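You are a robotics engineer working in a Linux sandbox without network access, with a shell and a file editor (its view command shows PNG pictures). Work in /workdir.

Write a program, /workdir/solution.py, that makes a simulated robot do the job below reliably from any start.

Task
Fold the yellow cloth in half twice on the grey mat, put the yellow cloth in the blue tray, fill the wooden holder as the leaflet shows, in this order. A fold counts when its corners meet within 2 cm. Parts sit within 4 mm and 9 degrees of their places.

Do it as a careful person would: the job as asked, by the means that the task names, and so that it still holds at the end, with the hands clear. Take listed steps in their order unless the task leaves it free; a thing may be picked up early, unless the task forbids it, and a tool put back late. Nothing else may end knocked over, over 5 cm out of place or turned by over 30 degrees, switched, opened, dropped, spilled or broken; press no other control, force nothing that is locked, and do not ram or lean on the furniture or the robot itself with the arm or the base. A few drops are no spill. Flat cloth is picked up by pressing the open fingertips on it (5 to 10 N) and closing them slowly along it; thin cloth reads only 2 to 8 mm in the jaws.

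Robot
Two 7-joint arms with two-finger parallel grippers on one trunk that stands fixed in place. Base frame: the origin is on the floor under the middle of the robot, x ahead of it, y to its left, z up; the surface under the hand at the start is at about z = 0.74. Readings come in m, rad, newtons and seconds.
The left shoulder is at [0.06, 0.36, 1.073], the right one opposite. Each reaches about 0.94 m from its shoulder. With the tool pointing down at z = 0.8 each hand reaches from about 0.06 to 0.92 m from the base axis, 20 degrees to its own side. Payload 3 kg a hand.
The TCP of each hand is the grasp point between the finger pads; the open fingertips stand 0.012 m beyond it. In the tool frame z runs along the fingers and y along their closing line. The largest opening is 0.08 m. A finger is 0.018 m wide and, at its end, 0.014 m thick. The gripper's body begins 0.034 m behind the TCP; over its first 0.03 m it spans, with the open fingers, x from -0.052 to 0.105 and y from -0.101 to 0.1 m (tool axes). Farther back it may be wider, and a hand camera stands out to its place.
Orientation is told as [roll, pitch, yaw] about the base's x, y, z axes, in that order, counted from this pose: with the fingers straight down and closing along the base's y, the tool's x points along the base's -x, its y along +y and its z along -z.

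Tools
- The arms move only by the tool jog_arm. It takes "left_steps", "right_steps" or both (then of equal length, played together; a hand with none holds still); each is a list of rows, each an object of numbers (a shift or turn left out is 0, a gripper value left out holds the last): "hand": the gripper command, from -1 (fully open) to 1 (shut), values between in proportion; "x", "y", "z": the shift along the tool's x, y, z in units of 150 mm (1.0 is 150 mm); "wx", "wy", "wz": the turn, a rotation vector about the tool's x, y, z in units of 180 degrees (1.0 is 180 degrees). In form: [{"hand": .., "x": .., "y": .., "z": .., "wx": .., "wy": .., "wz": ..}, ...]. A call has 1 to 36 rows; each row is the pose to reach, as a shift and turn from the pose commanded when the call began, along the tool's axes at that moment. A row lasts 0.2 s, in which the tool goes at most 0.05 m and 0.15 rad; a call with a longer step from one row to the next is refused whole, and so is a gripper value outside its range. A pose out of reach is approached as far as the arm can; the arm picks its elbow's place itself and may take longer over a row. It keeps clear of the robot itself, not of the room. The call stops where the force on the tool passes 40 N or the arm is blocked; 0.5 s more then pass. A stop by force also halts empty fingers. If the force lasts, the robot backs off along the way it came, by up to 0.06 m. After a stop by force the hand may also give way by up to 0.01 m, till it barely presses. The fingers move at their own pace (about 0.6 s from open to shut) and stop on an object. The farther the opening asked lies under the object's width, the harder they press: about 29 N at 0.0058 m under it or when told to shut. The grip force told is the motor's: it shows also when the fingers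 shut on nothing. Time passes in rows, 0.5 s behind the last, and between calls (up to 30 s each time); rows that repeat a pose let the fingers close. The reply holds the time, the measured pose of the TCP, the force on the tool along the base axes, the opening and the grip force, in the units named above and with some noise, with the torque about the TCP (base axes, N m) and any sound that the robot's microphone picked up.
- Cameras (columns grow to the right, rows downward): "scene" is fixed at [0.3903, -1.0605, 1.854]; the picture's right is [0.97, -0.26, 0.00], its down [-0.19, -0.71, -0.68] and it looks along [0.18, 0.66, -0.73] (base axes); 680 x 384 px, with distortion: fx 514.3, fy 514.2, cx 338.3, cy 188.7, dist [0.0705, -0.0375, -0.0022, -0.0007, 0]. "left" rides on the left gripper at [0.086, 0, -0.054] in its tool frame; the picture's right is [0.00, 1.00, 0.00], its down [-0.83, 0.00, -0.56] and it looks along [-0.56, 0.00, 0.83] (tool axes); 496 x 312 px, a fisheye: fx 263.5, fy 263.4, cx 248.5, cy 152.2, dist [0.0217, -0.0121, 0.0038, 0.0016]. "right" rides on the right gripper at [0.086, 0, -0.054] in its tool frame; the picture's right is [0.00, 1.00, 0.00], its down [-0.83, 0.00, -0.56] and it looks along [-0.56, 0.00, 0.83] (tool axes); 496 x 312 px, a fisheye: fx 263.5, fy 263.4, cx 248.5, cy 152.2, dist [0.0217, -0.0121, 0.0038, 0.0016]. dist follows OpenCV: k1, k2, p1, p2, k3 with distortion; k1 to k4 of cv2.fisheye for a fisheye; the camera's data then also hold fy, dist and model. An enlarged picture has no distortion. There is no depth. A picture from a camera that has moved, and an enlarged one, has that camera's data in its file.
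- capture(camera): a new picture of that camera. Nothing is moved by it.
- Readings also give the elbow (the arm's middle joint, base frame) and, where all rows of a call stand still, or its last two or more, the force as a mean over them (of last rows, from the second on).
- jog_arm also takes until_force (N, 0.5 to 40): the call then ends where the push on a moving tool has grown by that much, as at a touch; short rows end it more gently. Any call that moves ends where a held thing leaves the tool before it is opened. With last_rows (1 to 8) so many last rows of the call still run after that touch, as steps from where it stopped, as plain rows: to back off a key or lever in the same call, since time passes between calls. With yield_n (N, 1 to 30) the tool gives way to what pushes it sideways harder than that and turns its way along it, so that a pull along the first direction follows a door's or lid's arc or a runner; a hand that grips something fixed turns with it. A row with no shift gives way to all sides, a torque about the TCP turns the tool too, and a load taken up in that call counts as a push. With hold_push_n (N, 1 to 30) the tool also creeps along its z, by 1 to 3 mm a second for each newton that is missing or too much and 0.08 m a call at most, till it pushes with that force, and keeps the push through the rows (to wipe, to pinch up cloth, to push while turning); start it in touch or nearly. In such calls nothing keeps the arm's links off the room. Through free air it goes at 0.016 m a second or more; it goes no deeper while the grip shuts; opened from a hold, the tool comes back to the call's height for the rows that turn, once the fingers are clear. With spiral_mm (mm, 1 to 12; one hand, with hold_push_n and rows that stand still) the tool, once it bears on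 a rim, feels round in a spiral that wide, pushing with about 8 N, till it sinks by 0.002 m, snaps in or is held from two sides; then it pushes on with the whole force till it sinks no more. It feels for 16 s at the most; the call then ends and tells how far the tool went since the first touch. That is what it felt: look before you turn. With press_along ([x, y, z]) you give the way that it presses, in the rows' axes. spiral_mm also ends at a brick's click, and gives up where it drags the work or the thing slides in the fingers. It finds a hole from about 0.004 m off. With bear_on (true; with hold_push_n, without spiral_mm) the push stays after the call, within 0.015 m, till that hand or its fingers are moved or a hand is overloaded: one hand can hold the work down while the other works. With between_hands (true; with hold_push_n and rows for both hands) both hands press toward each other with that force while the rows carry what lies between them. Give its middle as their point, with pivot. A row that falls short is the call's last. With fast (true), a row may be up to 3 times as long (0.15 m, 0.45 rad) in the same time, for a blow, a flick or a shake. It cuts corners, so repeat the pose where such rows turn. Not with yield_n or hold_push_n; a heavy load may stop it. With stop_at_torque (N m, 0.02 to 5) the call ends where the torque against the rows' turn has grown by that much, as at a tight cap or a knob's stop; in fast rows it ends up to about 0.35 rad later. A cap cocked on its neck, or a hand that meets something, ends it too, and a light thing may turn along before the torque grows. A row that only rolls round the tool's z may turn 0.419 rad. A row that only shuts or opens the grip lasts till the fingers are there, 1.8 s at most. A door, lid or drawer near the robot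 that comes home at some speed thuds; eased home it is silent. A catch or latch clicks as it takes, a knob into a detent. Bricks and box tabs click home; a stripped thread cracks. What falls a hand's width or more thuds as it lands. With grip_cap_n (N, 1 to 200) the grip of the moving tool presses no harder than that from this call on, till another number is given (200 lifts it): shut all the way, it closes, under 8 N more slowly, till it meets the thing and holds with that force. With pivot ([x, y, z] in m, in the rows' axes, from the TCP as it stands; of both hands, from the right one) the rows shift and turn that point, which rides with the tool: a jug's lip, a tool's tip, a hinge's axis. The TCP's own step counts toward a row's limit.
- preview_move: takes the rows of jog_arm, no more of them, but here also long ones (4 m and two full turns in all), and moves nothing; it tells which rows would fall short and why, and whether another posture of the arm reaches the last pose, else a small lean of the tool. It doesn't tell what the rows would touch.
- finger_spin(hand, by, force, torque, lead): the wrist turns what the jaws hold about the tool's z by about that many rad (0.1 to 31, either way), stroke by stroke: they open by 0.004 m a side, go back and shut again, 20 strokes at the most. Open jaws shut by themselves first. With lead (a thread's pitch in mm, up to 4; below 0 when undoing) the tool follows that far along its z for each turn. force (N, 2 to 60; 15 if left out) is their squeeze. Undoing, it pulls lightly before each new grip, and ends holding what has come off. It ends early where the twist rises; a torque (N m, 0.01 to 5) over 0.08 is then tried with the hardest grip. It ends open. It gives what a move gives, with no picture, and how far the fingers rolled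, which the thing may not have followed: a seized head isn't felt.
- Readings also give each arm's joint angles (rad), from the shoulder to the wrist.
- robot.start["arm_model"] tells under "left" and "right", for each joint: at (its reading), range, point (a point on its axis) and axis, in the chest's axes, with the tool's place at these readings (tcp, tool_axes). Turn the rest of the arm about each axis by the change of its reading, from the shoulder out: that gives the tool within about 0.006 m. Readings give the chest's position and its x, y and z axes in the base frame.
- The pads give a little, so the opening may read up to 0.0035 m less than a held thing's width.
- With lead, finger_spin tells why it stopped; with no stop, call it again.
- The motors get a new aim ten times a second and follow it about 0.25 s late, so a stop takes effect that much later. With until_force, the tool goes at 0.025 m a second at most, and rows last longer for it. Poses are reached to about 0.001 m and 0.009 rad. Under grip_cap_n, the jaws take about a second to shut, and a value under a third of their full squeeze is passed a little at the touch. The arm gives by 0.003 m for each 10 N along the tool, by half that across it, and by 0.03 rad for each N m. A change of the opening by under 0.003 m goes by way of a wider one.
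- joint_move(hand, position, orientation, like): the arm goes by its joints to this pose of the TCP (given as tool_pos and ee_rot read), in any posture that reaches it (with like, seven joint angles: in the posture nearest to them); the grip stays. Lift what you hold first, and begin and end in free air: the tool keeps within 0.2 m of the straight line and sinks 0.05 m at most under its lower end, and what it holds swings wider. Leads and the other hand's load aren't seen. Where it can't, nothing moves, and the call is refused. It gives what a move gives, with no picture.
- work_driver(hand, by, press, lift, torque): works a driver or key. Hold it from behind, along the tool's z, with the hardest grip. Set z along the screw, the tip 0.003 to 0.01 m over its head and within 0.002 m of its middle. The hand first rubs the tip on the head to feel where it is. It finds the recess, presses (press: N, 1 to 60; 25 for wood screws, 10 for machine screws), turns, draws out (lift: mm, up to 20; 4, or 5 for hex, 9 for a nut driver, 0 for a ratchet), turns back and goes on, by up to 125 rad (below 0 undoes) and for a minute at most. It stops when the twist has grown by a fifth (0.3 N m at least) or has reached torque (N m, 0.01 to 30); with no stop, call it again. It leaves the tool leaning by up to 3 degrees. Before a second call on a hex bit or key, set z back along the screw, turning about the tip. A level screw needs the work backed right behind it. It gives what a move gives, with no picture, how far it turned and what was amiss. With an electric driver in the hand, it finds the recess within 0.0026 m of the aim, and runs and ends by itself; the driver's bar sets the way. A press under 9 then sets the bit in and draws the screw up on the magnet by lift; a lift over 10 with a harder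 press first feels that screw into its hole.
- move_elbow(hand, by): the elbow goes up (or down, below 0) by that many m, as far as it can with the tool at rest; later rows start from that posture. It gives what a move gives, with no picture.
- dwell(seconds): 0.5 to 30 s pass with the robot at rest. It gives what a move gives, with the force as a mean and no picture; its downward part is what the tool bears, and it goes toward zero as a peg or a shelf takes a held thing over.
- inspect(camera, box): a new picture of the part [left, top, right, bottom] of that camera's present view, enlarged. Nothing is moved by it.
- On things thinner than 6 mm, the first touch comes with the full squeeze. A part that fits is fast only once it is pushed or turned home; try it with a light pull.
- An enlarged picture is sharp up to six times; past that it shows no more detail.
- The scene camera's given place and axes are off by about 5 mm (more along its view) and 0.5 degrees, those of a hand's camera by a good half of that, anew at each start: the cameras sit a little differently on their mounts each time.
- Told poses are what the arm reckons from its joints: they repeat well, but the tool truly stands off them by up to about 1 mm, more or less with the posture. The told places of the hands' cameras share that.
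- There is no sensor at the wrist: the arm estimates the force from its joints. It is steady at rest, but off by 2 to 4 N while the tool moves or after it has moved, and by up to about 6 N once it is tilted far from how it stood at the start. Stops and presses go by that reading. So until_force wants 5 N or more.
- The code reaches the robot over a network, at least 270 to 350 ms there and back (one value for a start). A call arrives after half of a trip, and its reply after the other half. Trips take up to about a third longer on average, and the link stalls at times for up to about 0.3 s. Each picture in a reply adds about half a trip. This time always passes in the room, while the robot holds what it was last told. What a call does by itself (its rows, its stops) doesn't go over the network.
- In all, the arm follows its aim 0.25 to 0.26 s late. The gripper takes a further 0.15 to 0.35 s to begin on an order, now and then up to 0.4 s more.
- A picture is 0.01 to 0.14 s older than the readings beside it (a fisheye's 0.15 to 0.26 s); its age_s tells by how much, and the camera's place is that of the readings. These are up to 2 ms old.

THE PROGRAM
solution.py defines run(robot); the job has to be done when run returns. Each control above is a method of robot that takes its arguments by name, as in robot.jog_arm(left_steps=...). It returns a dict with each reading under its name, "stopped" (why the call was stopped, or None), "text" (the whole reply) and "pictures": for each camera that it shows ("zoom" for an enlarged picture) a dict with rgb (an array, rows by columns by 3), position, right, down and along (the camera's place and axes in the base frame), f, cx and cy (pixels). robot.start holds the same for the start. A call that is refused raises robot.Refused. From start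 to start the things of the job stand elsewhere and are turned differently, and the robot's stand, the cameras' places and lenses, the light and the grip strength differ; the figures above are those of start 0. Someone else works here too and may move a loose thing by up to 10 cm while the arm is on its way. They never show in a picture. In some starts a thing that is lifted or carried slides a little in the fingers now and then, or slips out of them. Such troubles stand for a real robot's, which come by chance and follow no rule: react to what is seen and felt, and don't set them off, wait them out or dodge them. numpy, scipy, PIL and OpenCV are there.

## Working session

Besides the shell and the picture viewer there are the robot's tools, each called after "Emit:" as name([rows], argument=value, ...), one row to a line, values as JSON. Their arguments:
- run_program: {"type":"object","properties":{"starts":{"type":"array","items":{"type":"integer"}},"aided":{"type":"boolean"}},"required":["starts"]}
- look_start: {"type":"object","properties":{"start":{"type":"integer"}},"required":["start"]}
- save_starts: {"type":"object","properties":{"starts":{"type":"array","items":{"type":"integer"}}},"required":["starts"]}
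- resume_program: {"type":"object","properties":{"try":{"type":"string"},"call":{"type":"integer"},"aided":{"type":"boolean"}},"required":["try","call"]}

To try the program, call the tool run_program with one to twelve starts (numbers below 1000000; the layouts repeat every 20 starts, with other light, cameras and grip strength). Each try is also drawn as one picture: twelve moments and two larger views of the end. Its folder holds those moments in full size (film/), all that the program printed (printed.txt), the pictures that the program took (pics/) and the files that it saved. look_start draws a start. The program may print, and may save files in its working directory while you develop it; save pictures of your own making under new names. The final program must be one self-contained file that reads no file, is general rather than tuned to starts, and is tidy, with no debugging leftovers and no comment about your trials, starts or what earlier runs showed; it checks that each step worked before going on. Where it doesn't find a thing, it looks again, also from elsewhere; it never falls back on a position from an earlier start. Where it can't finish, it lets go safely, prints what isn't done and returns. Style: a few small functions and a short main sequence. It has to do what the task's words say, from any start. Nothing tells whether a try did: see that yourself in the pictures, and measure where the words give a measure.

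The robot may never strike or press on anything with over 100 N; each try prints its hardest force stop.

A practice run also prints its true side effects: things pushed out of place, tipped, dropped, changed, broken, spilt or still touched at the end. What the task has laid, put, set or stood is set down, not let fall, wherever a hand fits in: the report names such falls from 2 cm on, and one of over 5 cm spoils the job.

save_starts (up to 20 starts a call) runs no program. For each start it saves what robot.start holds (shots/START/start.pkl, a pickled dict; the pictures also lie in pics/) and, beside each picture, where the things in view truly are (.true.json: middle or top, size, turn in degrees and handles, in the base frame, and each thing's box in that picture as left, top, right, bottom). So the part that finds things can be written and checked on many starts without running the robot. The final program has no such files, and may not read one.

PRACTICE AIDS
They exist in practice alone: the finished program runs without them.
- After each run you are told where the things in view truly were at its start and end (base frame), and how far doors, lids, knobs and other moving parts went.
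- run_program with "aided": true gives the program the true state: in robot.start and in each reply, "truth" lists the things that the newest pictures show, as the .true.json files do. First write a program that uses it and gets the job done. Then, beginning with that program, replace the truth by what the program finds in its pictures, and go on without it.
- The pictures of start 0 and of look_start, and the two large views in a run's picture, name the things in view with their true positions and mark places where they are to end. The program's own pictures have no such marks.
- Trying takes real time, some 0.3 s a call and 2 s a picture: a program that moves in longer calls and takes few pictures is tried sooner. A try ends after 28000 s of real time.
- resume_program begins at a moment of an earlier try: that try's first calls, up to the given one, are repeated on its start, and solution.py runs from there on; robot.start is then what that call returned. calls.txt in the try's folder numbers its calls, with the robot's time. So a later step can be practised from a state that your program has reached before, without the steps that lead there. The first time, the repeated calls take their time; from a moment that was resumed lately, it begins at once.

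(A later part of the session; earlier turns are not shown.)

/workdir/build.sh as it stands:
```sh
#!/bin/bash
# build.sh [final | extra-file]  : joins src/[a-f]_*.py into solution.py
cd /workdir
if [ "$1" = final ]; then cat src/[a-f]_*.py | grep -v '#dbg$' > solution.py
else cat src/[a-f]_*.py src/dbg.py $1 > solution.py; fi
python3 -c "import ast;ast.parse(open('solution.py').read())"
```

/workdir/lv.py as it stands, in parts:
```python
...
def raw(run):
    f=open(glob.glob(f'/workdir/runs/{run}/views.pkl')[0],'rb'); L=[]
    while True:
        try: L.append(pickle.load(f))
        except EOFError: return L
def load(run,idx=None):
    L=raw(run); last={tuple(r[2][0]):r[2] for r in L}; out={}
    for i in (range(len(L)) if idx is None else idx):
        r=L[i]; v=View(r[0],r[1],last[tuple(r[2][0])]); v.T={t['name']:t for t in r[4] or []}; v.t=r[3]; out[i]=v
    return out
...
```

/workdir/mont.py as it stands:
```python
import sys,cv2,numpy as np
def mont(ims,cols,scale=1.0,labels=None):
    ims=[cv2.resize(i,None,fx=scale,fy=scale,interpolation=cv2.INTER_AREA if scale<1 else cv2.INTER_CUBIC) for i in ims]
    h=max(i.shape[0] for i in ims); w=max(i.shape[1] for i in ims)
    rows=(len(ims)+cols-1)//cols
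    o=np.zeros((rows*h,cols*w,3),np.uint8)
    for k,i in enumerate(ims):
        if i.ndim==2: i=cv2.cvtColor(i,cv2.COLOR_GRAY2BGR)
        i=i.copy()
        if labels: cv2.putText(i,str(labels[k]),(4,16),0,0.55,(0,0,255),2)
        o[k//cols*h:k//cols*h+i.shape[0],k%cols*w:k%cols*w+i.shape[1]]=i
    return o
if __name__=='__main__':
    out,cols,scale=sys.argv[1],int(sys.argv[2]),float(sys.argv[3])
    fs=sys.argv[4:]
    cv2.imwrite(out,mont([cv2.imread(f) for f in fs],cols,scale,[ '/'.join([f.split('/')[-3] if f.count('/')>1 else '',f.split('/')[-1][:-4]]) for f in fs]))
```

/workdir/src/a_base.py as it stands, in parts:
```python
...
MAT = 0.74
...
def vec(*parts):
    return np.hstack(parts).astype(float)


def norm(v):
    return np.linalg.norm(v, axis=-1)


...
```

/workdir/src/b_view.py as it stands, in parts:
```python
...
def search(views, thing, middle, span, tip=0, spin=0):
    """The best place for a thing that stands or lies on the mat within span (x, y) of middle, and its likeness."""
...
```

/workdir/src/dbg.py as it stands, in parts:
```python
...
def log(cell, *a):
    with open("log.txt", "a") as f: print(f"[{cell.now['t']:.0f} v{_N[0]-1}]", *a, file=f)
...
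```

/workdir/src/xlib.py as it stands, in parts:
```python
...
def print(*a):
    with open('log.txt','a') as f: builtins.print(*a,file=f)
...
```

Emit:
run_program(starts=[2200,2204,2207,2212,2213,2214,2215,2216,2217,2218,2219,2230], aided=true)

```text
start 2200: the program ran to its end; ended at 609 s after 282 calls; force stops 0; side effects: none; picture: runs/042_start2200/film.png
truly, at the start (base frame, m): yellow cloth middle [0.63, 0.097, 0.755], its own corners [[0.652, 0.12, 0.741], [0.682, 0.06, 0.741], [0.52, 0.056, 0.741], [0.588, 0.225, 0.743]], 27% lying open; grey mat top [0.78, 0.045, 0.74], turned -90.0 degrees; cloth tray top [0.591, 0.392, 0.744], turned -106.0 degrees; finger cot jar middle [0.632, -0.468, 0.769], turned -78.0 degrees; cleaner bottle middle [0.516, -0.148, 0.79], turned -97.0 degrees; oil bottle middle [0.49, -0.287, 0.787], turned -133.0 degrees; dusting brush middle [0.547, -0.328, 0.787], turned -91.0 degrees; deburring stone middle [0.575, -0.149, 0.777], turned -40.0 degrees; wooden holder middle [0.705, -0.285, 0.754], turned -90.0 degrees; blue tray middle [0.591, 0.392, 0.754], turned -106.0 degrees
truly, at the end (base frame, m): yellow cloth middle [0.592, 0.394, 0.749], its own corners [[0.503, 0.343, 0.749], [0.506, 0.347, 0.758], [0.505, 0.355, 0.757], [0.516, 0.341, 0.745]], 26% lying open; grey mat top [0.78, 0.045, 0.74], turned -90.0 degrees; cloth tray top [0.591, 0.392, 0.744], turned -106.0 degrees; finger cot jar middle [0.705, -0.234, 0.775], turned -92.0 degrees; cleaner bottle middle [0.728, -0.298, 0.796], turned -94.0 degrees; oil bottle middle [0.728, -0.352, 0.793], turned -89.0 degrees; dusting brush middle [0.678, -0.352, 0.793], turned -91.0 degrees; deburring stone middle [0.675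, -0.297, 0.783], turned 90.0 degrees; blue tray middle [0.591, 0.392, 0.754], turned -106.0 degrees

start 2204: the program ran to its end; ended at 591 s after 276 calls; force stops 0; side effects: none; picture: runs/042_start2204/film.png
truly, at the start (base frame, m): yellow cloth middle [0.791, 0.09, 0.76], its own corners [[0.798, 0.121, 0.743], [0.859, 0.069, 0.741], [0.714, 0.002, 0.741], [0.701, 0.204, 0.741]], 32% lying open; grey mat top [0.93, 0.095, 0.74], turned -90.0 degrees; cloth tray top [0.787, 0.4, 0.744], turned -93.0 degrees; finger cot jar middle [0.867, -0.398, 0.769], turned -125.0 degrees; cleaner bottle middle [0.632, -0.199, 0.79], turned -25.0 degrees; oil bottle middle [0.695, -0.168, 0.787], turned 44.0 degrees; dusting brush middle [0.742, -0.327, 0.787], turned -81.0 degrees; deburring stone middle [0.787, -0.079, 0.777], turned -64.0 degrees; blue tray middle [0.787, 0.4, 0.754], turned -93.0 degrees
truly, at the end (base frame, m): yellow cloth middle [0.787, 0.396, 0.749], its own corners [[0.709, 0.337, 0.745], [0.71, 0.342, 0.754], [0.707, 0.338, 0.749], [0.713, 0.332, 0.747]], 26% lying open; grey mat top [0.93, 0.095, 0.74], turned -90.0 degrees; cloth tray top [0.787, 0.4, 0.744], turned -93.0 degrees; finger cot jar middle [0.856, -0.184, 0.775], turned -91.0 degrees; cleaner bottle middle [0.877, -0.247, 0.796], turned -87.0 degrees; oil bottle middle [0.88, -0.301, 0.793], turned -92.0 degrees; dusting brush middle [0.828, -0.301, 0.793], turned -81.0 degrees; deburring stone middle [0.824, -0.248, 0.783], turned 90.0 degrees
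Trying again: the oil bottle slipped

start 2207: the program ran to its end; ended at 575 s after 271 calls; force stops 0; side effects: none; picture: runs/042_start2207/film.png
truly, at the start (base frame, m): yellow cloth middle [0.714, 0.106, 0.758], its own corners [[0.72, 0.129, 0.743], [0.766, 0.077, 0.741], [0.625, 0.044, 0.741], [0.611, 0.206, 0.742]], 29% lying open; grey mat top [0.88, 0.045, 0.74], turned -90.0 degrees; cloth tray top [0.828, 0.415, 0.744], turned -122.0 degrees; finger cot jar middle [0.589, -0.444, 0.769], turned 74.0 degrees; cleaner bottle middle [0.813, -0.14, 0.79], turned 68.0 degrees; oil bottle middle [0.731, -0.444, 0.787], turned 56.0 degrees; dusting brush middle [0.674, -0.264, 0.787], turned -123.0 degrees; deburring stone middle [0.719, -0.153, 0.777], turned -35.0 degrees; wooden holder middle [0.805, -0.285, 0.754], turned -90.0 degrees; blue tray middle [0.828, 0.415, 0.754], turned -122.0 degrees
truly, at the end (base frame, m): yellow cloth middle [0.834, 0.413, 0.748], its own corners [[0.851, 0.319, 0.748], [0.847, 0.323, 0.759], [0.846, 0.319, 0.757], [0.858, 0.316, 0.749]], 27% lying open; grey mat top [0.88, 0.045, 0.74], turned -90.0 degrees; cloth tray top [0.828, 0.415, 0.744], turned -122.0 degrees; finger cot jar middle [0.803, -0.232, 0.775], turned -91.0 degrees; cleaner bottle middle [0.826, -0.298, 0.796], turned -88.0 degrees; oil bottle middle [0.829, -0.351, 0.793], turned -91.0 degrees; dusting brush middle [0.779, -0.352, 0.793], turned -122.0 degrees; deburring stone middle [0.775, -0.297, 0.783], turned 90.0 degrees

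start 2212: the program ran to its end; ended at 587 s after 275 calls; force stops 0; side effects: none; picture: runs/042_start2212/film.png
truly, at the start (base frame, m): yellow cloth middle [0.711, 0.052, 0.759], its own corners [[0.722, 0.07, 0.743], [0.762, 0.009, 0.741], [0.62, -0.003, 0.741], [0.635, 0.169, 0.742]], 27% lying open; grey mat top [0.83, -0.005, 0.74], turned -90.0 degrees; cloth tray top [0.773, 0.286, 0.744], turned -117.0 degrees; finger cot jar middle [0.751, -0.512, 0.769], turned -23.0 degrees; cleaner bottle middle [0.692, -0.118, 0.79], turned -15.0 degrees; oil bottle middle [0.53, -0.117, 0.787], turned -54.0 degrees; dusting brush middle [0.63, -0.419, 0.787], turned -73.0 degrees; deburring stone middle [0.709, -0.173, 0.777], turned -43.0 degrees; blue tray middle [0.773, 0.286, 0.754], turned -117.0 degrees; wooden holder middle [0.755, -0.335, 0.754], turned -90.0 degrees
truly, at the end (base frame, m): yellow cloth middle [0.77, 0.283, 0.75], its own corners [[0.675, 0.27, 0.745], [0.687, 0.255, 0.76], [0.68, 0.257, 0.751], [0.673, 0.26, 0.75]], 26% lying open; grey mat top [0.83, -0.005, 0.74], turned -90.0 degrees; cloth tray top [0.773, 0.286, 0.744], turned -117.0 degrees; finger cot jar middle [0.755, -0.282, 0.775], turned -89.0 degrees; cleaner bottle middle [0.778, -0.346, 0.796], turned -88.0 degrees; oil bottle middle [0.778, -0.401, 0.793], turned -90.0 degrees; dusting brush middle [0.729, -0.402, 0.793], turned -72.0 degrees; deburring stone middle [0.725, -0.347, 0.783], turned -90.0 degrees

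start 2213: the program ran to its end; ended at 1259 s after 544 calls; force stops 0; side effects: none; picture: runs/042_start2213/film.png
truly, at the start (base frame, m): yellow cloth middle [0.697, 0.046, 0.755], its own corners [[0.72, 0.073, 0.741], [0.754, 0.01, 0.741], [0.593, -0.029, 0.741], [0.623, 0.179, 0.741]], 35% lying open; grey mat top [0.88, 0.045, 0.74], turned -90.0 degrees; cloth tray top [0.738, 0.367, 0.744], turned -68.0 degrees; finger cot jar middle [0.614, -0.264, 0.769], turned 45.0 degrees; cleaner bottle middle [0.683, -0.125, 0.79], turned 150.0 degrees; oil bottle middle [0.623, -0.446, 0.787], turned 80.0 degrees; dusting brush middle [0.69, -0.34, 0.787], turned -122.0 degrees; deburring stone middle [0.694, -0.272, 0.777], turned -91.0 degrees; blue tray middle [0.738, 0.367, 0.754], turned -68.0 degrees; wooden holder middle [0.805, -0.285, 0.754], turned -90.0 degrees
truly, at the end (base frame, m): yellow cloth middle [0.739, 0.364, 0.748], its own corners [[0.698, 0.27, 0.75], [0.703, 0.29, 0.745], [0.698, 0.274, 0.756], [0.7, 0.273, 0.752]], 27% lying open; grey mat top [0.88, 0.045, 0.74], turned -90.0 degrees; cloth tray top [0.738, 0.367, 0.744], turned -68.0 degrees; finger cot jar middle [0.804, -0.233, 0.775], turned -90.0 degrees; cleaner bottle middle [0.826, -0.297, 0.796], turned -90.0 degrees; oil bottle middle [0.828, -0.35, 0.793], turned -88.0 degrees; dusting brush middle [0.778, -0.352, 0.793], turned -122.0 degrees; deburring stone middle [0.775, -0.298, 0.783], turned 91.0 degrees
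Trying again: the cloth is not in the fingers
Trying again: a hand did not get to where it was sent
Trying again: a hand did not get to where it was sent
Trying again: a hand did not get to where it was sent
Trying again: a hand did not get to where it was sent
Trying again: the finger cot jar slipped

start 2214: the program ran to its end; ended at 563 s after 265 calls; force stops 0; side effects: none; picture: runs/042_start2214/film.png
truly, at the start (base frame, m): yellow cloth middle [0.652, 0.016, 0.756], its own corners [[0.652, 0.034, 0.741], [0.718, 0.004, 0.741], [0.604, -0.085, 0.741], [0.513, 0.068, 0.742]], 29% lying open; grey mat top [0.78, -0.005, 0.74], turned -90.0 degrees; cloth tray top [0.613, 0.374, 0.744], turned -119.0 degrees; finger cot jar middle [0.672, -0.162, 0.769], turned 56.0 degrees; cleaner bottle middle [0.592, -0.477, 0.79], turned -169.0 degrees; oil bottle middle [0.543, -0.37, 0.787], turned -104.0 degrees; dusting brush middle [0.599, -0.278, 0.787], turned -119.0 degrees; deburring stone middle [0.494, -0.225, 0.777], turned -92.0 degrees; blue tray middle [0.613, 0.374, 0.754], turned -119.0 degrees; wooden holder middle [0.705, -0.335, 0.754], turned -90.0 degrees
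truly, at the end (base frame, m): yellow cloth middle [0.625, 0.374, 0.751], its own corners [[0.636, 0.277, 0.745], [0.642, 0.286, 0.757], [0.642, 0.279, 0.748], [0.637, 0.275, 0.747]], 25% lying open; grey mat top [0.78, -0.005, 0.74], turned -90.0 degrees; cloth tray top [0.613, 0.374, 0.744], turned -119.0 degrees; finger cot jar middle [0.706, -0.282, 0.775], turned -90.0 degrees; cleaner bottle middle [0.727, -0.347, 0.796], turned -89.0 degrees; oil bottle middle [0.728, -0.401, 0.793], turned -88.0 degrees; dusting brush middle [0.678, -0.401, 0.793], turned -119.0 degrees; deburring stone middle [0.675, -0.348, 0.783], turned -90.0 degrees; blue tray middle [0.613, 0.374, 0.754], turned -119.0 degrees; wooden holder middle [0.705, -0.335, 0.754], turned -90.0 degrees

start 2215: the program ran to its end; ended at 574 s after 273 calls; force stops 0; side effects: none; picture: runs/042_start2215/film.png
truly, at the start (base frame, m): yellow cloth middle [0.681, 0.092, 0.758], its own corners [[0.69, 0.121, 0.741], [0.765, 0.07, 0.741], [0.619, -0.011, 0.741], [0.578, 0.2, 0.742]], 32% lying open; grey mat top [0.83, 0.045, 0.74], turned -90.0 degrees; cloth tray top [0.727, 0.331, 0.744], turned -121.0 degrees; finger cot jar middle [0.65, -0.524, 0.769], turned 171.0 degrees; cleaner bottle middle [0.683, -0.083, 0.79], turned -46.0 degrees; oil bottle middle [0.541, -0.344, 0.787], turned -150.0 degrees; dusting brush middle [0.525, -0.208, 0.787], turned -92.0 degrees; deburring stone middle [0.555, -0.129, 0.777], turned -72.0 degrees; blue tray middle [0.727, 0.331, 0.754], turned -121.0 degrees; wooden holder middle [0.755, -0.285, 0.754], turned -90.0 degrees
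truly, at the end (base frame, m): yellow cloth middle [0.736, 0.329, 0.753], its own corners [[0.756, 0.237, 0.745], [0.74, 0.239, 0.755], [0.749, 0.231, 0.749], [0.747, 0.229, 0.746]], 25% lying open; grey mat top [0.83, 0.045, 0.74], turned -90.0 degrees; cloth tray top [0.727, 0.331, 0.744], turned -121.0 degrees; finger cot jar middle [0.755, -0.233, 0.775], turned -91.0 degrees; cleaner bottle middle [0.778, -0.297, 0.796], turned -93.0 degrees; oil bottle middle [0.779, -0.351, 0.793], turned -91.0 degrees; dusting brush middle [0.728, -0.352, 0.793], turned -123.0 degrees; deburring stone middle [0.724, -0.297, 0.783], turned -90.0 degrees

start 2216: the program ran to its end; ended at 658 s after 288 calls; force stops 0; side effects: none; picture: runs/042_start2216/film.png
truly, at the start (base frame, m): yellow cloth middle [0.607, -0.014, 0.756], its own corners [[0.604, 0.008, 0.741], [0.661, -0.028, 0.741], [0.534, -0.109, 0.741], [0.497, 0.073, 0.742]], 29% lying open; grey mat top [0.78, -0.005, 0.74], turned -90.0 degrees; cloth tray top [0.63, 0.327, 0.744], turned -78.0 degrees; finger cot jar middle [0.653, -0.475, 0.769], turned 14.0 degrees; cleaner bottle middle [0.552, -0.192, 0.79], turned -171.0 degrees; oil bottle middle [0.464, -0.518, 0.787], turned 0.0 degrees; dusting brush middle [0.614, -0.319, 0.787], turned -117.0 degrees; deburring stone middle [0.51, -0.255, 0.777], turned -47.0 degrees; blue tray middle [0.63, 0.327, 0.754], turned -78.0 degrees; wooden holder middle [0.705, -0.335, 0.754], turned -90.0 degrees
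truly, at the end (base frame, m): yellow cloth middle [0.629, 0.331, 0.75], its own corners [[0.576, 0.246, 0.745], [0.575, 0.257, 0.759], [0.578, 0.246, 0.75], [0.576, 0.244, 0.749]], 26% lying open; grey mat top [0.78, -0.005, 0.74], turned -90.0 degrees; cloth tray top [0.63, 0.327, 0.744], turned -78.0 degrees; finger cot jar middle [0.706, -0.285, 0.775], turned -89.0 degrees; cleaner bottle middle [0.728, -0.348, 0.796], turned -91.0 degrees; oil bottle middle [0.728, -0.403, 0.793], turned -94.0 degrees; dusting brush middle [0.679, -0.402, 0.793], turned -116.0 degrees; deburring stone middle [0.675, -0.348, 0.783], turned -90.0 degrees; blue tray middle [0.63, 0.327, 0.754], turned -78.0 degrees; wooden holder middle [0.705, -0.336, 0.754], turned -90.0 degrees
Trying again: the finger cot jar slipped
Trying again: the finger cot jar slipped

start 2217: the program ran to its end; ended at 596 s after 280 calls; force stops 0; side effects: none; picture: runs/042_start2217/film.png
truly, at the start (base frame, m): yellow cloth middle [0.644, 0.007, 0.756], its own corners [[0.649, 0.034, 0.741], [0.706, -0.012, 0.741], [0.589, -0.091, 0.741], [0.523, 0.083, 0.743]], 30% lying open; grey mat top [0.78, -0.005, 0.74], turned -90.0 degrees; cloth tray top [0.73, 0.316, 0.744], turned -117.0 degrees; finger cot jar middle [0.52, -0.325, 0.769], turned 79.0 degrees; cleaner bottle middle [0.563, -0.173, 0.79], turned -77.0 degrees; oil bottle middle [0.549, -0.232, 0.787], turned -41.0 degrees; dusting brush middle [0.616, -0.432, 0.787], turned -69.0 degrees; deburring stone middle [0.483, -0.187, 0.777], turned -75.0 degrees; blue tray middle [0.73, 0.316, 0.754], turned -117.0 degrees; wooden holder middle [0.705, -0.335, 0.754], turned -90.0 degrees
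truly, at the end (base frame, m): yellow cloth middle [0.733, 0.31, 0.748], its own corners [[0.635, 0.288, 0.747], [0.644, 0.289, 0.759], [0.638, 0.286, 0.751], [0.635, 0.286, 0.748]], 27% lying open; grey mat top [0.78, -0.005, 0.74], turned -90.0 degrees; cloth tray top [0.73, 0.316, 0.744], turned -117.0 degrees; finger cot jar middle [0.704, -0.282, 0.775], turned -89.0 degrees; cleaner bottle middle [0.726, -0.346, 0.796], turned -93.0 degrees; oil bottle middle [0.728, -0.401, 0.793], turned -86.0 degrees; dusting brush middle [0.678, -0.402, 0.793], turned -68.0 degrees; deburring stone middle [0.675, -0.348, 0.783], turned -90.0 degrees; wooden holder middle [0.705, -0.335, 0.754], turned -90.0 degrees

start 2218: the program ran to its end; ended at 577 s after 274 calls; force stops 0; side effects: none; picture: runs/042_start2218/film.png
truly, at the start (base frame, m): yellow cloth middle [0.757, 0.172, 0.754], its own corners [[0.777, 0.193, 0.741], [0.814, 0.129, 0.741], [0.657, 0.121, 0.741], [0.689, 0.303, 0.742]], 30% lying open; grey mat top [0.88, 0.145, 0.74], turned -90.0 degrees; cloth tray top [0.76, 0.504, 0.744], turned -71.0 degrees; finger cot jar middle [0.597, -0.279, 0.769], turned 160.0 degrees; cleaner bottle middle [0.575, -0.078, 0.79], turned -180.0 degrees; oil bottle middle [0.641, -0.151, 0.787], turned 21.0 degrees; dusting brush middle [0.718, -0.121, 0.787], turned -102.0 degrees; deburring stone middle [0.627, -0.069, 0.777], turned -82.0 degrees; wooden holder middle [0.805, -0.185, 0.754], turned -90.0 degrees; blue tray middle [0.76, 0.504, 0.754], turned -71.0 degrees
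truly, at the end (base frame, m): yellow cloth middle [0.763, 0.506, 0.748], its own corners [[0.719, 0.419, 0.745], [0.716, 0.427, 0.759], [0.719, 0.419, 0.753], [0.719, 0.417, 0.75]], 27% lying open; grey mat top [0.88, 0.145, 0.74], turned -90.0 degrees; cloth tray top [0.76, 0.504, 0.744], turned -71.0 degrees; finger cot jar middle [0.806, -0.134, 0.775], turned -93.0 degrees; cleaner bottle middle [0.827, -0.198, 0.796], turned -92.0 degrees; oil bottle middle [0.83, -0.252, 0.793], turned -93.0 degrees; dusting brush middle [0.778, -0.252, 0.793], turned -42.0 degrees; deburring stone middle [0.775, -0.198, 0.783], turned 91.0 degrees

start 2219: the program ran to its end; ended at 808 s after 360 calls; force stops 0; side effects: none; picture: runs/042_start2219/film.png
truly, at the start (base frame, m): yellow cloth middle [0.671, 0.134, 0.756], its own corners [[0.673, 0.147, 0.741], [0.726, 0.101, 0.741], [0.581, 0.062, 0.741], [0.579, 0.25, 0.742]], 31% lying open; grey mat top [0.83, 0.095, 0.74], turned -90.0 degrees; cloth tray top [0.609, 0.399, 0.744], turned -90.0 degrees; finger cot jar middle [0.673, 0.001, 0.769], turned 28.0 degrees; cleaner bottle middle [0.599, -0.38, 0.79], turned 5.0 degrees; oil bottle middle [0.605, -0.175, 0.787], turned -165.0 degrees; dusting brush middle [0.632, -0.301, 0.787], turned -110.0 degrees; deburring stone middle [0.619, -0.227, 0.777], turned -85.0 degrees; blue tray middle [0.609, 0.399, 0.754], turned -90.0 degrees; wooden holder middle [0.755, -0.235, 0.754], turned -90.0 degrees
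truly, at the end (base frame, m): yellow cloth middle [0.61, 0.398, 0.749], its own corners [[0.543, 0.325, 0.748], [0.535, 0.334, 0.751], [0.536, 0.331, 0.751], [0.534, 0.336, 0.746]], 25% lying open; grey mat top [0.83, 0.095, 0.74], turned -90.0 degrees; cloth tray top [0.609, 0.399, 0.744], turned -90.0 degrees; finger cot jar middle [0.754, -0.182, 0.775], turned -87.0 degrees; cleaner bottle middle [0.776, -0.248, 0.796], turned -91.0 degrees; oil bottle middle [0.78, -0.302, 0.793], turned -89.0 degrees; dusting brush middle [0.728, -0.302, 0.793], turned -110.0 degrees; deburring stone middle [0.726, -0.248, 0.783], turned 89.0 degrees; blue tray middle [0.609, 0.399, 0.754], turned -90.0 degrees
Trying again: the cloth is not in the fingers
Trying again: the cloth is not in the fingers

start 2230: the program ran to its end; ended at 577 s after 274 calls; force stops 2, the hardest at 40 N; side effects: none; picture: runs/042_start2230/film.png
truly, at the start (base frame, m): yellow cloth middle [0.545, 0.014, 0.757], its own corners [[0.543, 0.034, 0.741], [0.598, 0.002, 0.741], [0.456, -0.066, 0.741], [0.435, 0.106, 0.741]], 31% lying open; grey mat top [0.73, 0.045, 0.74], turned -90.0 degrees; cloth tray top [0.653, 0.371, 0.744], turned -89.0 degrees; finger cot jar middle [0.489, -0.409, 0.769], turned -170.0 degrees; cleaner bottle middle [0.465, -0.264, 0.79], turned -43.0 degrees; oil bottle middle [0.421, -0.466, 0.787], turned 9.0 degrees; dusting brush middle [0.538, -0.342, 0.787], turned -114.0 degrees; deburring stone middle [0.567, -0.164, 0.777], turned -81.0 degrees; wooden holder middle [0.655, -0.285, 0.754], turned -90.0 degrees; blue tray middle [0.653, 0.371, 0.754], turned -89.0 degrees; leaflet middle [0.913, -0.302, 0.873], turned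 -98.0 degrees
truly, at the end (base frame, m): yellow cloth middle [0.655, 0.371, 0.748], its own corners [[0.584, 0.302, 0.746], [0.586, 0.31, 0.761], [0.587, 0.3, 0.749], [0.583, 0.301, 0.749]], 26% lying open; grey mat top [0.73, 0.045, 0.74], turned -90.0 degrees; cloth tray top [0.653, 0.371, 0.744], turned -89.0 degrees; finger cot jar middle [0.656, -0.232, 0.775], turned -90.0 degrees; cleaner bottle middle [0.677, -0.297, 0.796], turned -91.0 degrees; oil bottle middle [0.678, -0.35, 0.793], turned -93.0 degrees; dusting brush middle [0.628, -0.352, 0.793], turned -114.0 degrees; deburring stone middle [0.624, -0.297, 0.783], turned 90.0 degrees; blue tray middle [0.653, 0.371, 0.754], turned -89.0 degrees; wooden holder middle [0.655, -0.285, 0.754], turned -90.0 degrees
```

```bash
cd /workdir; cp solution.py good_042.py; ./build.sh final; cp solution.py final_042.py; python3 sm.py 042 | cut -c1-330; cat rel.py
```

```text
2200 v12:o0.27 SP v17:o0.65 SP v22:o0.95 F w1.9/2.5 v34:(8,14,293) TU v36:(7,14,287) F w2.5/2.5 UNWIND@346 v50:(9,10,19) ST w5.0 v57:(8,10,21)
2204 v12:o0.32 SP v17:o0.82 F w1.8/2.0 v29:(6,10,292) TU v31:(6,11,292) F w2.9/2.3 v41:(5,6,10) ST w4.3 v48:(5,7,13) STOP@397 !oil_bottle_slipped STOP@546
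2207 v9:o0.29 SP v18:o0.77 F w1.9/1.7 v30:(14,19,295) TU v32:(9,14,292) F w2.1/2.9 v46:(7,8,16) ST w4.2 v53:(5,8,16)
2212 v15:o0.27 SP v20:o0.76 F w1.9/1.9 v32:(16,20,292) TU v34:(16,16,293) F w2.5/2.5 v48:(7,9,26) ST w4.7 v55:(8,11,24) STOP@543
2213 v9:o0.35 SP v14:o0.78 SP STOP@142 !cloth_is_not_in_the SHORT@169 v22:o0.32 GA v24:(33,41,167) SP v29:o0.41 SP SHORT@285 !hand_did_not_get_to v30:o0.41 SP SHORT@301 !hand_did_not_get_to v31:o0.41 GA v39:o0.39 GA v42:o0.45 SP v47:o0.47 SP SHORT@462 !hand_did_not_get_to v48:o0.47 SP SHORT@476 !hand_did_not_get_to v49:o0.47 GA 
2214 v12:o0.29 SP v17:o0.8 F w1.6/1.8 v29:(9,14,293) TU v31:(9,15,294) F w2.5/2.9 UNWIND@291 v45:(3,5,18) ST w4.1 v52:(3,6,16)
2215 v15:o0.32 SP v20:o0.79 F w1.9/1.5 v32:(8,14,293) TU v34:(9,15,293) F w2.2/2.6 v48:(8,10,18) ST w4.8 v55:(4,10,19)
2216 v9:o0.29 SP v18:o0.97 F w1.9/1.9 v30:(9,13,297) TU v32:(9,13,296) F w3.2/2.5 UNWIND@320 v46:(2,2,16) ST w4.6 v53:(3,4,18) STOP@490 !finger_cot_jar_slipped STOP@522 !finger_cot_jar_slipped STOP@613
2217 v15:o0.3 SP v20:o0.83 F w1.9/2.1 v32:(7,12,292) TU v34:(7,11,293) F w2.7/3.2 UNWIND@323 v48:(4,6,15) ST w4.4 v55:(2,4,15) STOP@554
2218 v15:o0.3 SP v20:o0.75 F w2.1/2.0 v32:(12,18,294) TU v34:(12,15,295) F w2.3/2.4 v48:(4,7,19) ST w5.2 v55:(4,5,16) STOP@531
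2219 v9:o0.31 SP !cloth_is_not_in_the v13:(31,49,314) SP v18:o0.52 SP !cloth_is_not_in_the v24:(30,71,270) GA v28:(26,97,222) SP v33:o0.45 SP v42:o0.97 F w2.6/1.9 v52:(2,17,290) TU v54:(2,16,289) F w2.6/2.6 UNWIND@544 v68:(3,6,14) ST w4.8 v75:(3,5,14) STOP@759
2230 v9:o0.31 SP v14:o0.91 F STOP@126 STOP@136 w1.8/1.8 v30:(5,10,292) TU v32:(4,11,294) F w2.5/2.5 v46:(4,8,16) ST w5.2 v53:(3,4,17) STOP@528
"""rel.py run [starts]: corners relative to their mean from fold 2 on"""
import sys,glob,re
import numpy as np
for d in sorted(glob.glob(f'runs/{sys.argv[1]}_*')):
    if sys.argv[2:] and d.split('start')[1] not in sys.argv[2:]: continue
    print('==',d)
    for l in open(d+'/log.txt'):
        m=re.search(r'\| (.*?) top (\d+) open ([\d.]+) d (\d+) (\d+) (\d+)',l)
        if m and int(m[6])<70:
            c=np.array([[int(x) for x in p.split(',')] for p in m[1].split()]); mean=c.mean(0); mean[2]=c[:,2].min()
            w=l.split('] ')[1].split()[0]
            if w!='joints': print(f'{w:7}',' '.join('%3d,%3d,%2d ' % tuple(p) for p in (c-mean).round()),'z0',int(mean[2]),'max',m[6])
```

```bash
cd /workdir && cat > rel2.py <<'E'
"""rel2.py run : per start, offsets top-minus-bottom corner after each fold (x,y,z in mm, in the frame of the laying)"""
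import sys,glob,re
import numpy as np
def C(l):
    m=re.search(r'\| (.*?) top (\d+) open ([\d.]+) d (\d+) (\d+) (\d+)',l)
    return np.array([[int(x) for x in p.split(',')] for p in m[1].split()]),int(m[6])
f=lambda p:'%3d,%3d,%2d' % tuple(np.round(p))
A={}
for d in sorted(glob.glob(f'runs/{sys.argv[1]}_*')):
    L=[l for l in open(d+'/log.txt') if '| ' in l]; k=[i for i,l in enumerate(L) if '] laid' in l][-3:]
    if len(k)<3: continue
    try:
      for n,i in enumerate(k):
        c,_=C(L[i]); o=np.argsort(c[:,2]); op,e=C(L[i+1])[0],C(L[i+2])
        if n==0:
            b=sorted(o[:2],key=lambda j:-c[j,1]); t=sorted(o[2:],key=lambda j:-c[j,1]); s=' | '.join(' > '.join(f(x[t[j]]-x[b[j]]) for x in (c,op,e[0])) for j in (0,1))
        if n==1: order=o; s=' | '.join(' '.join(f(x[j]-x[o[0]]) for j in o[1:]) for x in (c,op,e[0]))+f' ={e[1]}'
        if n==2:
            h=np.array(re.search(r'laid \[(.*?)\]',L[i])[1].split(),float); T=[l for l in open(d+'/log.txt') if 'seen blue tray' in l][-1]; t=np.array(re.search(r'tray \[(.*?)\]',T)[1].split(),float)[:2]
            a=np.arctan2(*(t-h)[::-1])+np.pi/4; R=np.array([[np.cos(a),np.sin(a),0],[-np.sin(a),np.cos(a),0],[0,0,1]])
            s=' | '.join(' '.join(f(R@(x[j]-x[order[0]])) for j in order[1:]) for x in (c,op,e[0]))+f' ={e[1]}'
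        A.setdefault(n,[]).append(d[-4:]+' '+s)
    except Exception as x: print(d,x)
for n in A:
    if not sys.argv[2:] or str(n) in sys.argv[2]: print(['fold1 L | R: laid>opened>end','fold2 laid|opened|end','stow laid|opened|end'][n]); print('\n'.join(A[n]))
E
python3 rel2.py 042
```

```text
fold1 L | R: laid>opened>end
2200  19,-22,25 >   3,-14,11 >   1,-13, 6 |  15, 10,29 >   0,  7,16 >  -3,  6, 4
2204  15,-11,22 >   3, -3, 9 >   3, -2, 5 |  19, 16,22 >   6,  6,11 >   4,  5, 8
2207  12,-26,30 >  -4,-16,15 >  -7,-16, 7 |  17, -9,16 >   9, -7, 7 >  10, -4, 9
2212  11,-23,29 >  -7,-19,14 >  -9,-17, 7 |  16,  2,23 >  11,  1,10 >  12,  1,10
2213  19,-12,13 >  12,-11,11 >  13,-10,11 |  16,  6,28 >   2,  3, 2 >   2,  3, 2
2214  16,-13,22 >   4, -6, 8 >   4, -6, 6 |  22, 10,24 >   8,  7,11 >   7,  6,11
2215  15,-14,26 >   2, -8, 5 >   2, -7, 3 |  20, 22,14 >   9, 10, 4 >   9,  9, 5
2216  18,-10,29 >  12, -5,23 >   3, -2, 8 |  17, 11,24 >   3,  9,10 >   2,  9, 9
2217  16,-15,28 >   2, -6, 5 >   1, -6, 3 |  16,  5,21 >   7,  2, 9 >   7,  2, 9
2218   7,-22,31 >  -8,-13,13 > -10,-13, 7 |  19, 18,22 >   2,  9, 7 >   2, 10, 6
2219  19,-11,12 >  10, -7, 3 >  13,-11, 2 |  13,  2,21 >  -1,  0, 2 >  -1, -2, 1
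2230  14,-19,31 >   1, -3,10 >   1, -2, 4 |  19, 18,22 >   2,  8,13 >   1,  6, 8
fold2 laid|opened|end
2200   2, 11, 6  21,  6,24  19,  5,28 |   1, 13, 4  11, 10,15   4,  9,15 |   1, 13, 3  11, 12,10   2,  9,11 =19
2204  -3, -6, 5  14, -7,24  15,-11,26 |  -3, -6, 4   2,  1, 6   3, -2,12 |  -3, -5, 3   2,  2, 5   3, -1, 9 =10
2207  -6, -4, 4  14, -8,19  12,-15,24 |  -6, -4, 3   7, -3,11   5, -8,16 |  -6, -4, 3   6, -2,10   4, -7,14 =16
2212  -8, -6, 2  10,-15,24   9,-27,28 |  -7, -6, 3  -4,-12, 4  -1,-20,16 |  -7, -6, 2  -4,-12, 4  -2,-20,16 =26
2213  -6,  2, 6   9, -6,24   8, -7,24 |  -6,  2, 2  -3, -3, 9  -4, -3, 4 |  -7,  2, 2  -4, -3, 8  -5, -3, 4 =9
2214  -3,  0, 5  14,-20,27  13,-13,28 |  -3, -1, 6   3,-12,16   0, -6,14 |  -3,  0, 1   2,-11,14  -3, -5, 3 =18
2215   2, 11, 4  25,  0,23  22,  3,29 |   2, 10, 0  15,  4,15   5,  7,14 |   2, 10, 0  14,  4,11   3,  7, 7 =18
2216  -2,  0, 4  16, -8,24  14, -6,27 |  -1,  1, 1   9, -3,13   0, -1, 3 |  -1,  1, 2   9, -2,13   0, -1, 3 =16
2217  -3, -1, 6  11,-16,24  11,-10,24 |  -3,  0, 2   3, -9,13  -2, -5, 5 |  -3,  0, 2   2, -9,12  -2, -5, 5 =15
2218   1, -1, 6  22,-13,25  21,-11,28 |   1, -1, 4  14, -5,15   5, -6,11 |   1,  0, 4  13, -5,13   4, -6, 7 =19
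2219  -8, -9, 5  10, -7,21   8, -9,30 | -10, -9, 2  -4, -3, 8  -7, -5, 9 | -10, -9, 2  -5, -3, 5  -7, -5, 6 =14
2230   1,  0, 3  15,-10,25  14,-10,26 |   2,  0, 4   8, -5,17  -1, -8, 8 |   2,  0, 3   7, -5,13  -2, -7, 3 =16
stow laid|opened|end
2200   3, 10,11  11, 15, 9   4,  8,12 |   4,  6,20  13, 12,19   6,  5,21 |  -3, 13, 4   9, 15,12   2, 11,13 =21
2204  -3, -4, 2   4,  3, 6   5,  0, 7 |  -6, -5, 2   1,  5, 5   3,  2, 6 |  -5, -5, 2   1,  2, 4   5,  0, 9 =13
2207  -5, -5, 6   3,  2, 4   1, -1, 6 |  -6, -4, 6   4,  3, 6   3, -1, 7 |  -8, -1, 1   4,  3, 9   6, -1,11 =16
2212  -7, -6, 6  -8, -9, 4 -13,-16, 4 |  -9, -7, 7  -9,-11, 5  -9,-17, 6 | -10, -3, 5  -9,-11, 6  -7,-18,15 =24
2213  -6,  3,24  -3,  2,24  -6,  2,22 |  -6,  3,22  -3,  2,23  -5,  0,21 | -17, 12, 5 -13, 11,11 -15,  9, 7 =21
2214   0,  0, 5  -4, -7, 1  -3, -4, 4 |  -2, -1, 5  -3,-10, 7  -5, -4, 5 |  -2,  1, 2  -1,-11,12  -4, -5, 3 =16
2215   4,  8, 9  11,  9, 4   5,  7,10 |   5,  9, 8  14,  8, 5   5,  7, 9 |   4, 11, 1  15,  6,10   3,  9, 4 =19
2216  -1, -2, 4   3, -1, 2  -2, -3, 5 |  -2, -1, 5   8, -1, 5  -3, -3, 5 |  -2,  0, 4  11, -1,14   0, -2, 5 =18
2217  -2, -2, 4  -3, -7, 2  -2, -4, 3 |  -3, -1, 4   3, -5, 7  -1, -3, 4 |  -2, -1, 1   5, -8,12   0, -4, 4 =15
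2218   1,  2, 6   7,  5, 4   2,  2, 6 |  -1,  1, 5  10,  4, 7   1,  3, 6 |  -2,  1, 5   9,  0,14   0,  0, 8 =16
2219 -10,-11, 2  -6, -3, 7  -9, -8,10 | -10, -9, 5  -3,  0, 7  -6, -1,10 | -10,-10, 2  -2, -1, 5  -5, -2, 5 =14
2230   1,  1, 3   3,  2, 3  -3, -3, 4 |   0,  0, 4   6,  0, 7  -4, -3, 4 |  -1,  1, 3   8, -2,15  -2, -3, 3 =17
```

```bash
cd /workdir && cat > t26.py <<'E'
from lv import *
import re
f=lambda p:','.join('%3d'%x for x in np.round(p))
def C(l):
    m=re.search(r'\| (.*?) top',l); return np.array([[int(x) for x in p.split(',')] for p in m[1].split()],float)
for n in (0,1):
  print('fold',n+1,': corner rel. pad before scoop (x from edge) > in jaws rel TCP > at laid rel TCP ; bottom corner rel hold')
  for d in sorted(glob.glob(f'runs/{sys.argv[1]}_*')):
    L=open(d+'/log.txt').readlines(); R=raw(d[5:]); e=[l for l in L if 'edge felt' in l][0].split(); front=(float(e[-2])+float(e[-1]))*1e3
    k=[i for i,l in enumerate(L) if '] laid' in l][-3:][n]; s=max(i for i in range(k) if '] SCOOP' in L[i]); vi=lambda l:int(l.split(']')[0].split('v')[1])
    V=load(d[5:],[vi(L[s]),vi(L[s])+1,vi(L[s])+2,vi(L[k])]); v0,vl,vr,v1=V.values(); H=np.array(re.search(r'laid \[(.*?)\]',L[k])[1].split(),float).reshape(2,2)*1e3
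    out=[]
    for j,v in enumerate((vl,vr)):
        t=vec(v0.tcp[0],v.tcp[1],v0.tcp[2]-MAT)*1e3; t1=(v1.tcp-(0,0,MAT))*1e3+vec(H[j]-H[0],0)
        for i in np.argsort(norm(C(L[s])-t))[:1+n]:
            if n and j: continue
            out.append(f((C(L[s-1])[i]-(front,t[1],0)))+' >'+f(C(L[s])[i]-t)+' >'+f(C(L[k])[i]-t1))
        if not(n and j): out.append(' '.join('b'+f(c[:2]-H[j]) for c in C(L[k]) if c[2]<12 and norm(c[:2]-H[j])<40))
    print(d[-4:],' | '.join(out))
E
python3 t26.py 042
```

```text
fold 1 : corner rel. pad before scoop (x from edge) > in jaws rel TCP > at laid rel TCP ; bottom corner rel hold
2200 -14, 13,  0 > -2, -6,  5 > -2, -7,  4 | b -5, 14 | -10,-13,  0 > -3, -2, 11 > -3,  0, 13 | b -2,-11
2204 -10, 10, -1 > -1,  2,  1 > -2,  2,  1 | b  0, 14 |  -9, -8,  7 > -1,  6,  1 > -1,  4,  0 | b -3,-11
2207 -13, 12,  0 > -3, -2,  7 > -3, -2,  8 | b  2, 24 |  -9, -2, 18 >  9,-23,  8 >  0,-31,  5 | 
2212 -12, 11, -1 > -3,  2,  7 > -3,  1,  7 | b  4, 24 |  -7,-12, 15 > -1,-13,  1 > -3,-17,  1 | b -1,-19
2213  -2,  5, 11 >  3,  1, -8 >  3,  2, -8 | b -1, 15 | -10,-17,  0 > -2,-11,  6 >  1,-12,  7 | b  0,-17
2214  -9, 11, -1 > -1,  2,  0 > -1,  2,  0 | b  0, 16 | -10, -9, 12 >  0, -6,  2 >  0, -7,  2 | b -5,-16
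2215 -11, 11, -3 > -2,  0,  5 > -2,  0,  4 | b  0, 13 |  -9, -9,  5 >  0, 11, -8 >  1, 10, -6 | b -2,-13
2216 -11, 14, -1 > -2,  3,  7 > -2,  4,  6 | b -2, 13 |  -9,-12, 11 > -2, -9,  3 > -2, -7,  1 | b -1,-19
2217 -10, 13, -1 > -1,  2,  5 > -1,  3,  5 | b  0, 17 |  -6,-12, 13 >  0,-11,  0 > -1,-10, -2 | b  0,-16
2218 -13, 12, -2 > -6, -5, 15 > -6, -5, 14 | b  4, 17 |  -9, -4, 11 > -2,  6,  2 > -1,  5,  1 | b -3,-13
2219  -9, 11, -7 >  2,  3, -7 >  2,  3, -7 | b -1, 13 | -12,-10, -3 > -1, -7,  4 >  0, -5,  6 | b  3, -8
2230 -14, 12, -4 > -3, -8, 11 > -3, -9, 11 | b -1, 11 |  -9, -7, 12 > -1,  7,  1 >  1,  5,  1 | b -2,-12
fold 2 : corner rel. pad before scoop (x from edge) > in jaws rel TCP > at laid rel TCP ; bottom corner rel hold
2200 -11, 11,  7 > -2,  7,  2 > -1,  8,  2 |  -5, 12,  6 >  0,  8, -2 >  1,  9, -2 | b -1, 12 b -3,  1
2204  -5,  9,  7 > -1,  2,  0 >  0,  4,  0 |  -7, 12,  1 > -1,  6, -2 > -1,  8, -2 | b  2, 14 b -1,  8
2207  -5,  1, 13 >  0, -4,  0 >  0, -3, -1 |  -4,  7,  6 >  2,  4, -5 >  2,  4, -6 | b  5, 11 b -1,  7
2212  -9,  5, -1 > -1,  0, -2 >  0,  1, -2 |  -7, -5, 11 > -1,-12,  2 > -1,-11,  2 | b  7, 16 b -1, 10
2213 -10,  8, -4 >  1,  6, -1 >  0,  6, -1 |  -9,  8,  2 >  2,  7, -1 >  1,  7, -1 | b  2, 14 b  8, 12
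2214 -12, 11, -1 > -2,  1,  3 > -2,  1,  3 |  -6,  4, 12 > -1, -5,  1 > -1, -6,  2 | b  2, 13 b -1, 13
2215 -13,  8,  1 > -2,  1,  2 > -1,  1,  2 |  -1,  3,  9 >  1, -1, -4 >  2, -2, -4 | b -6, -2 b -4,  9
2216  -4, 10, 10 >  1,  6, -2 >  1,  6, -2 | -12, 12,  1 >  0,  8,  1 > -1,  8,  1 | b  2, 13 b  0, 13
2217  -7,  5, 10 >  1,  0,  1 >  1, -1,  0 | -11, 10,  1 >  0,  6,  0 >  1,  5,  0 | b  6, 14 b  3, 13
2218  -4,  8,  8 >  0,  1, -1 >  0,  1, -1 | -12, 10,  0 > -1,  3,  1 > -1,  3,  2 | b -5, 13 b -4, 12
2219 -10, 14,  4 > -1,  7,  6 > -1,  6,  6 |  -7, 14,  3 >  1, 10, -3 >  1,  8, -3 | b  0,  6 b  8, 15
2230 -10,  8, -4 >  0,  3,  1 >  0,  4,  1 |  -5,  8,  7 >  1,  4,  0 >  1,  4,  0 | b  2, 14 b  3, 14
```

```bash
cd /workdir && python3 rel2.py 037 12 2>&1 | grep -v "2180\|2184\|2187\|2188\|2190" | cut -c1-140; python3 - <<'E'
import re
for s in (2230,2218,2212):
    L=[l for l in open(f'runs/042_start{s}/log.txt') if re.search(r'\] (laid|opened|SCOOP)',l)]
    print(s,[l.split(']')[0].split()[1]+l.split('] ')[1][:2] for l in L])
E
python3 lv.py 4 042/2230:22,27,28,37,44,45,48,51 042/2218:26,31,32,39,46,47,50,53
```

```text
fold2 laid|opened|end
2181   0, 11, 6  20,  7,26  17, 13,28 |  -1,  9, 3   8,  3, 9   3,  6,12 |  -2,  9, 3   6,  4, 5   0,  5, 5 =10
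2182   2,  6, 8  22,  0,26  16, 11,31 |   1,  5, 6  11, -2, 9   0,  5,18 |   1,  4, 3   6, -1, 9  -5,  3,10 =12
2183   1,  8,10  21, 10,29  18, 15,30 |   0,  6, 5  13, -1,16   6,  2,13 |   0,  6, 5  12, -1,14   3,  1, 5 =18
2185   1,  2, 9  20,  5,27  15, 14,31 |   1,  1, 6   5,  1,14  -1,  5,20 |   0,  1, 4   2,  1,12  -7,  3, 6 =12
2186   5,  7,10   9, 33,29  16, 14,30 |   3,  6, 9 -13, 20,10   1,  3,14 |   3,  6, 7 -13, 19, 5   1,  2,10 =24
2189   0,  9, 7  21,  9,29  19, 13,30 |   0,  8, 4  11,  2,15   6,  5,12 |   0,  8, 4  11,  2,14   4,  4, 7 =18
2191   6,  7, 6  18, 16,25  20,  8,28 |   5,  6, 5   4,  7, 7  10,  3,18 |   5,  6, 5   4,  7, 6  10,  3,17 =20
stow laid|opened|end
2181  -5, -5, 0  -6, -3, 0  -5, -2, 0 |  -4, -5,-1  -5, -3,-2  -4, -3,-1 |  -5, -2,-11  -6,  2,-14  -4,  1,-12 =15
2182  -3, -2, 1 -10, -3, 8 -10, -5, 8 |  -1,  1,-1  -9, -1, 4 -10, -3, 5 |   0,  2,-5 -14,  5,-11 -15,  3,-9 =19
2183  -3, -2,-2   3,  4,-4  -2,  1, 0 |  -1, -3,-2   4,  5,-4   1,  1,-1 |  -1, -1,-8   5,  7,-11   0,  5,-9 =14
2185  -2,  1, 4 -11, -4, 8 -11, -6, 8 |  -1,  6,-3 -10,  0, 1  -9, -1, 3 |  -1,  5,-10 -15,  4,-13 -15,  2,-11 =20
2186  -4,  7,20 -22,-10,23 -15,  3,27 | -15, 18, 3 -32,  1, 4 -22, 14,11 |  -5,  8,-13 -26, -6,-16 -19, 11,-14 =31
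2189  -5, -5,-3 -15,-11,-1  -6, -3, 2 |  -3, -4,-2 -14,-10,-3  -5, -1,-1 |  -2, -2,-6 -13, -6,-9  -5,  2,-8 =17
2191   1, -1,-5  -6, -6,-3 -14,-12, 2 |   0, -2,-7  -6,-11,-3 -13,-15, 0 |   3, -3,-9  -7, -9,-7 -15,-10,-10 =20
2230 ['v23SC', 'v28la', 'v29op', 'v37SC', 'v44la', 'v45op', 'v48SC', 'v50la', 'v51op']
2218 ['v25SC', 'v30la', 'v31op', 'v39SC', 'v46la', 'v47op', 'v50SC', 'v52la', 'v53op']
2212 ['v25SC', 'v30la', 'v31op', 'v39SC', 'v46la', 'v47op', 'v50SC', 'v52la', 'v53op']
```

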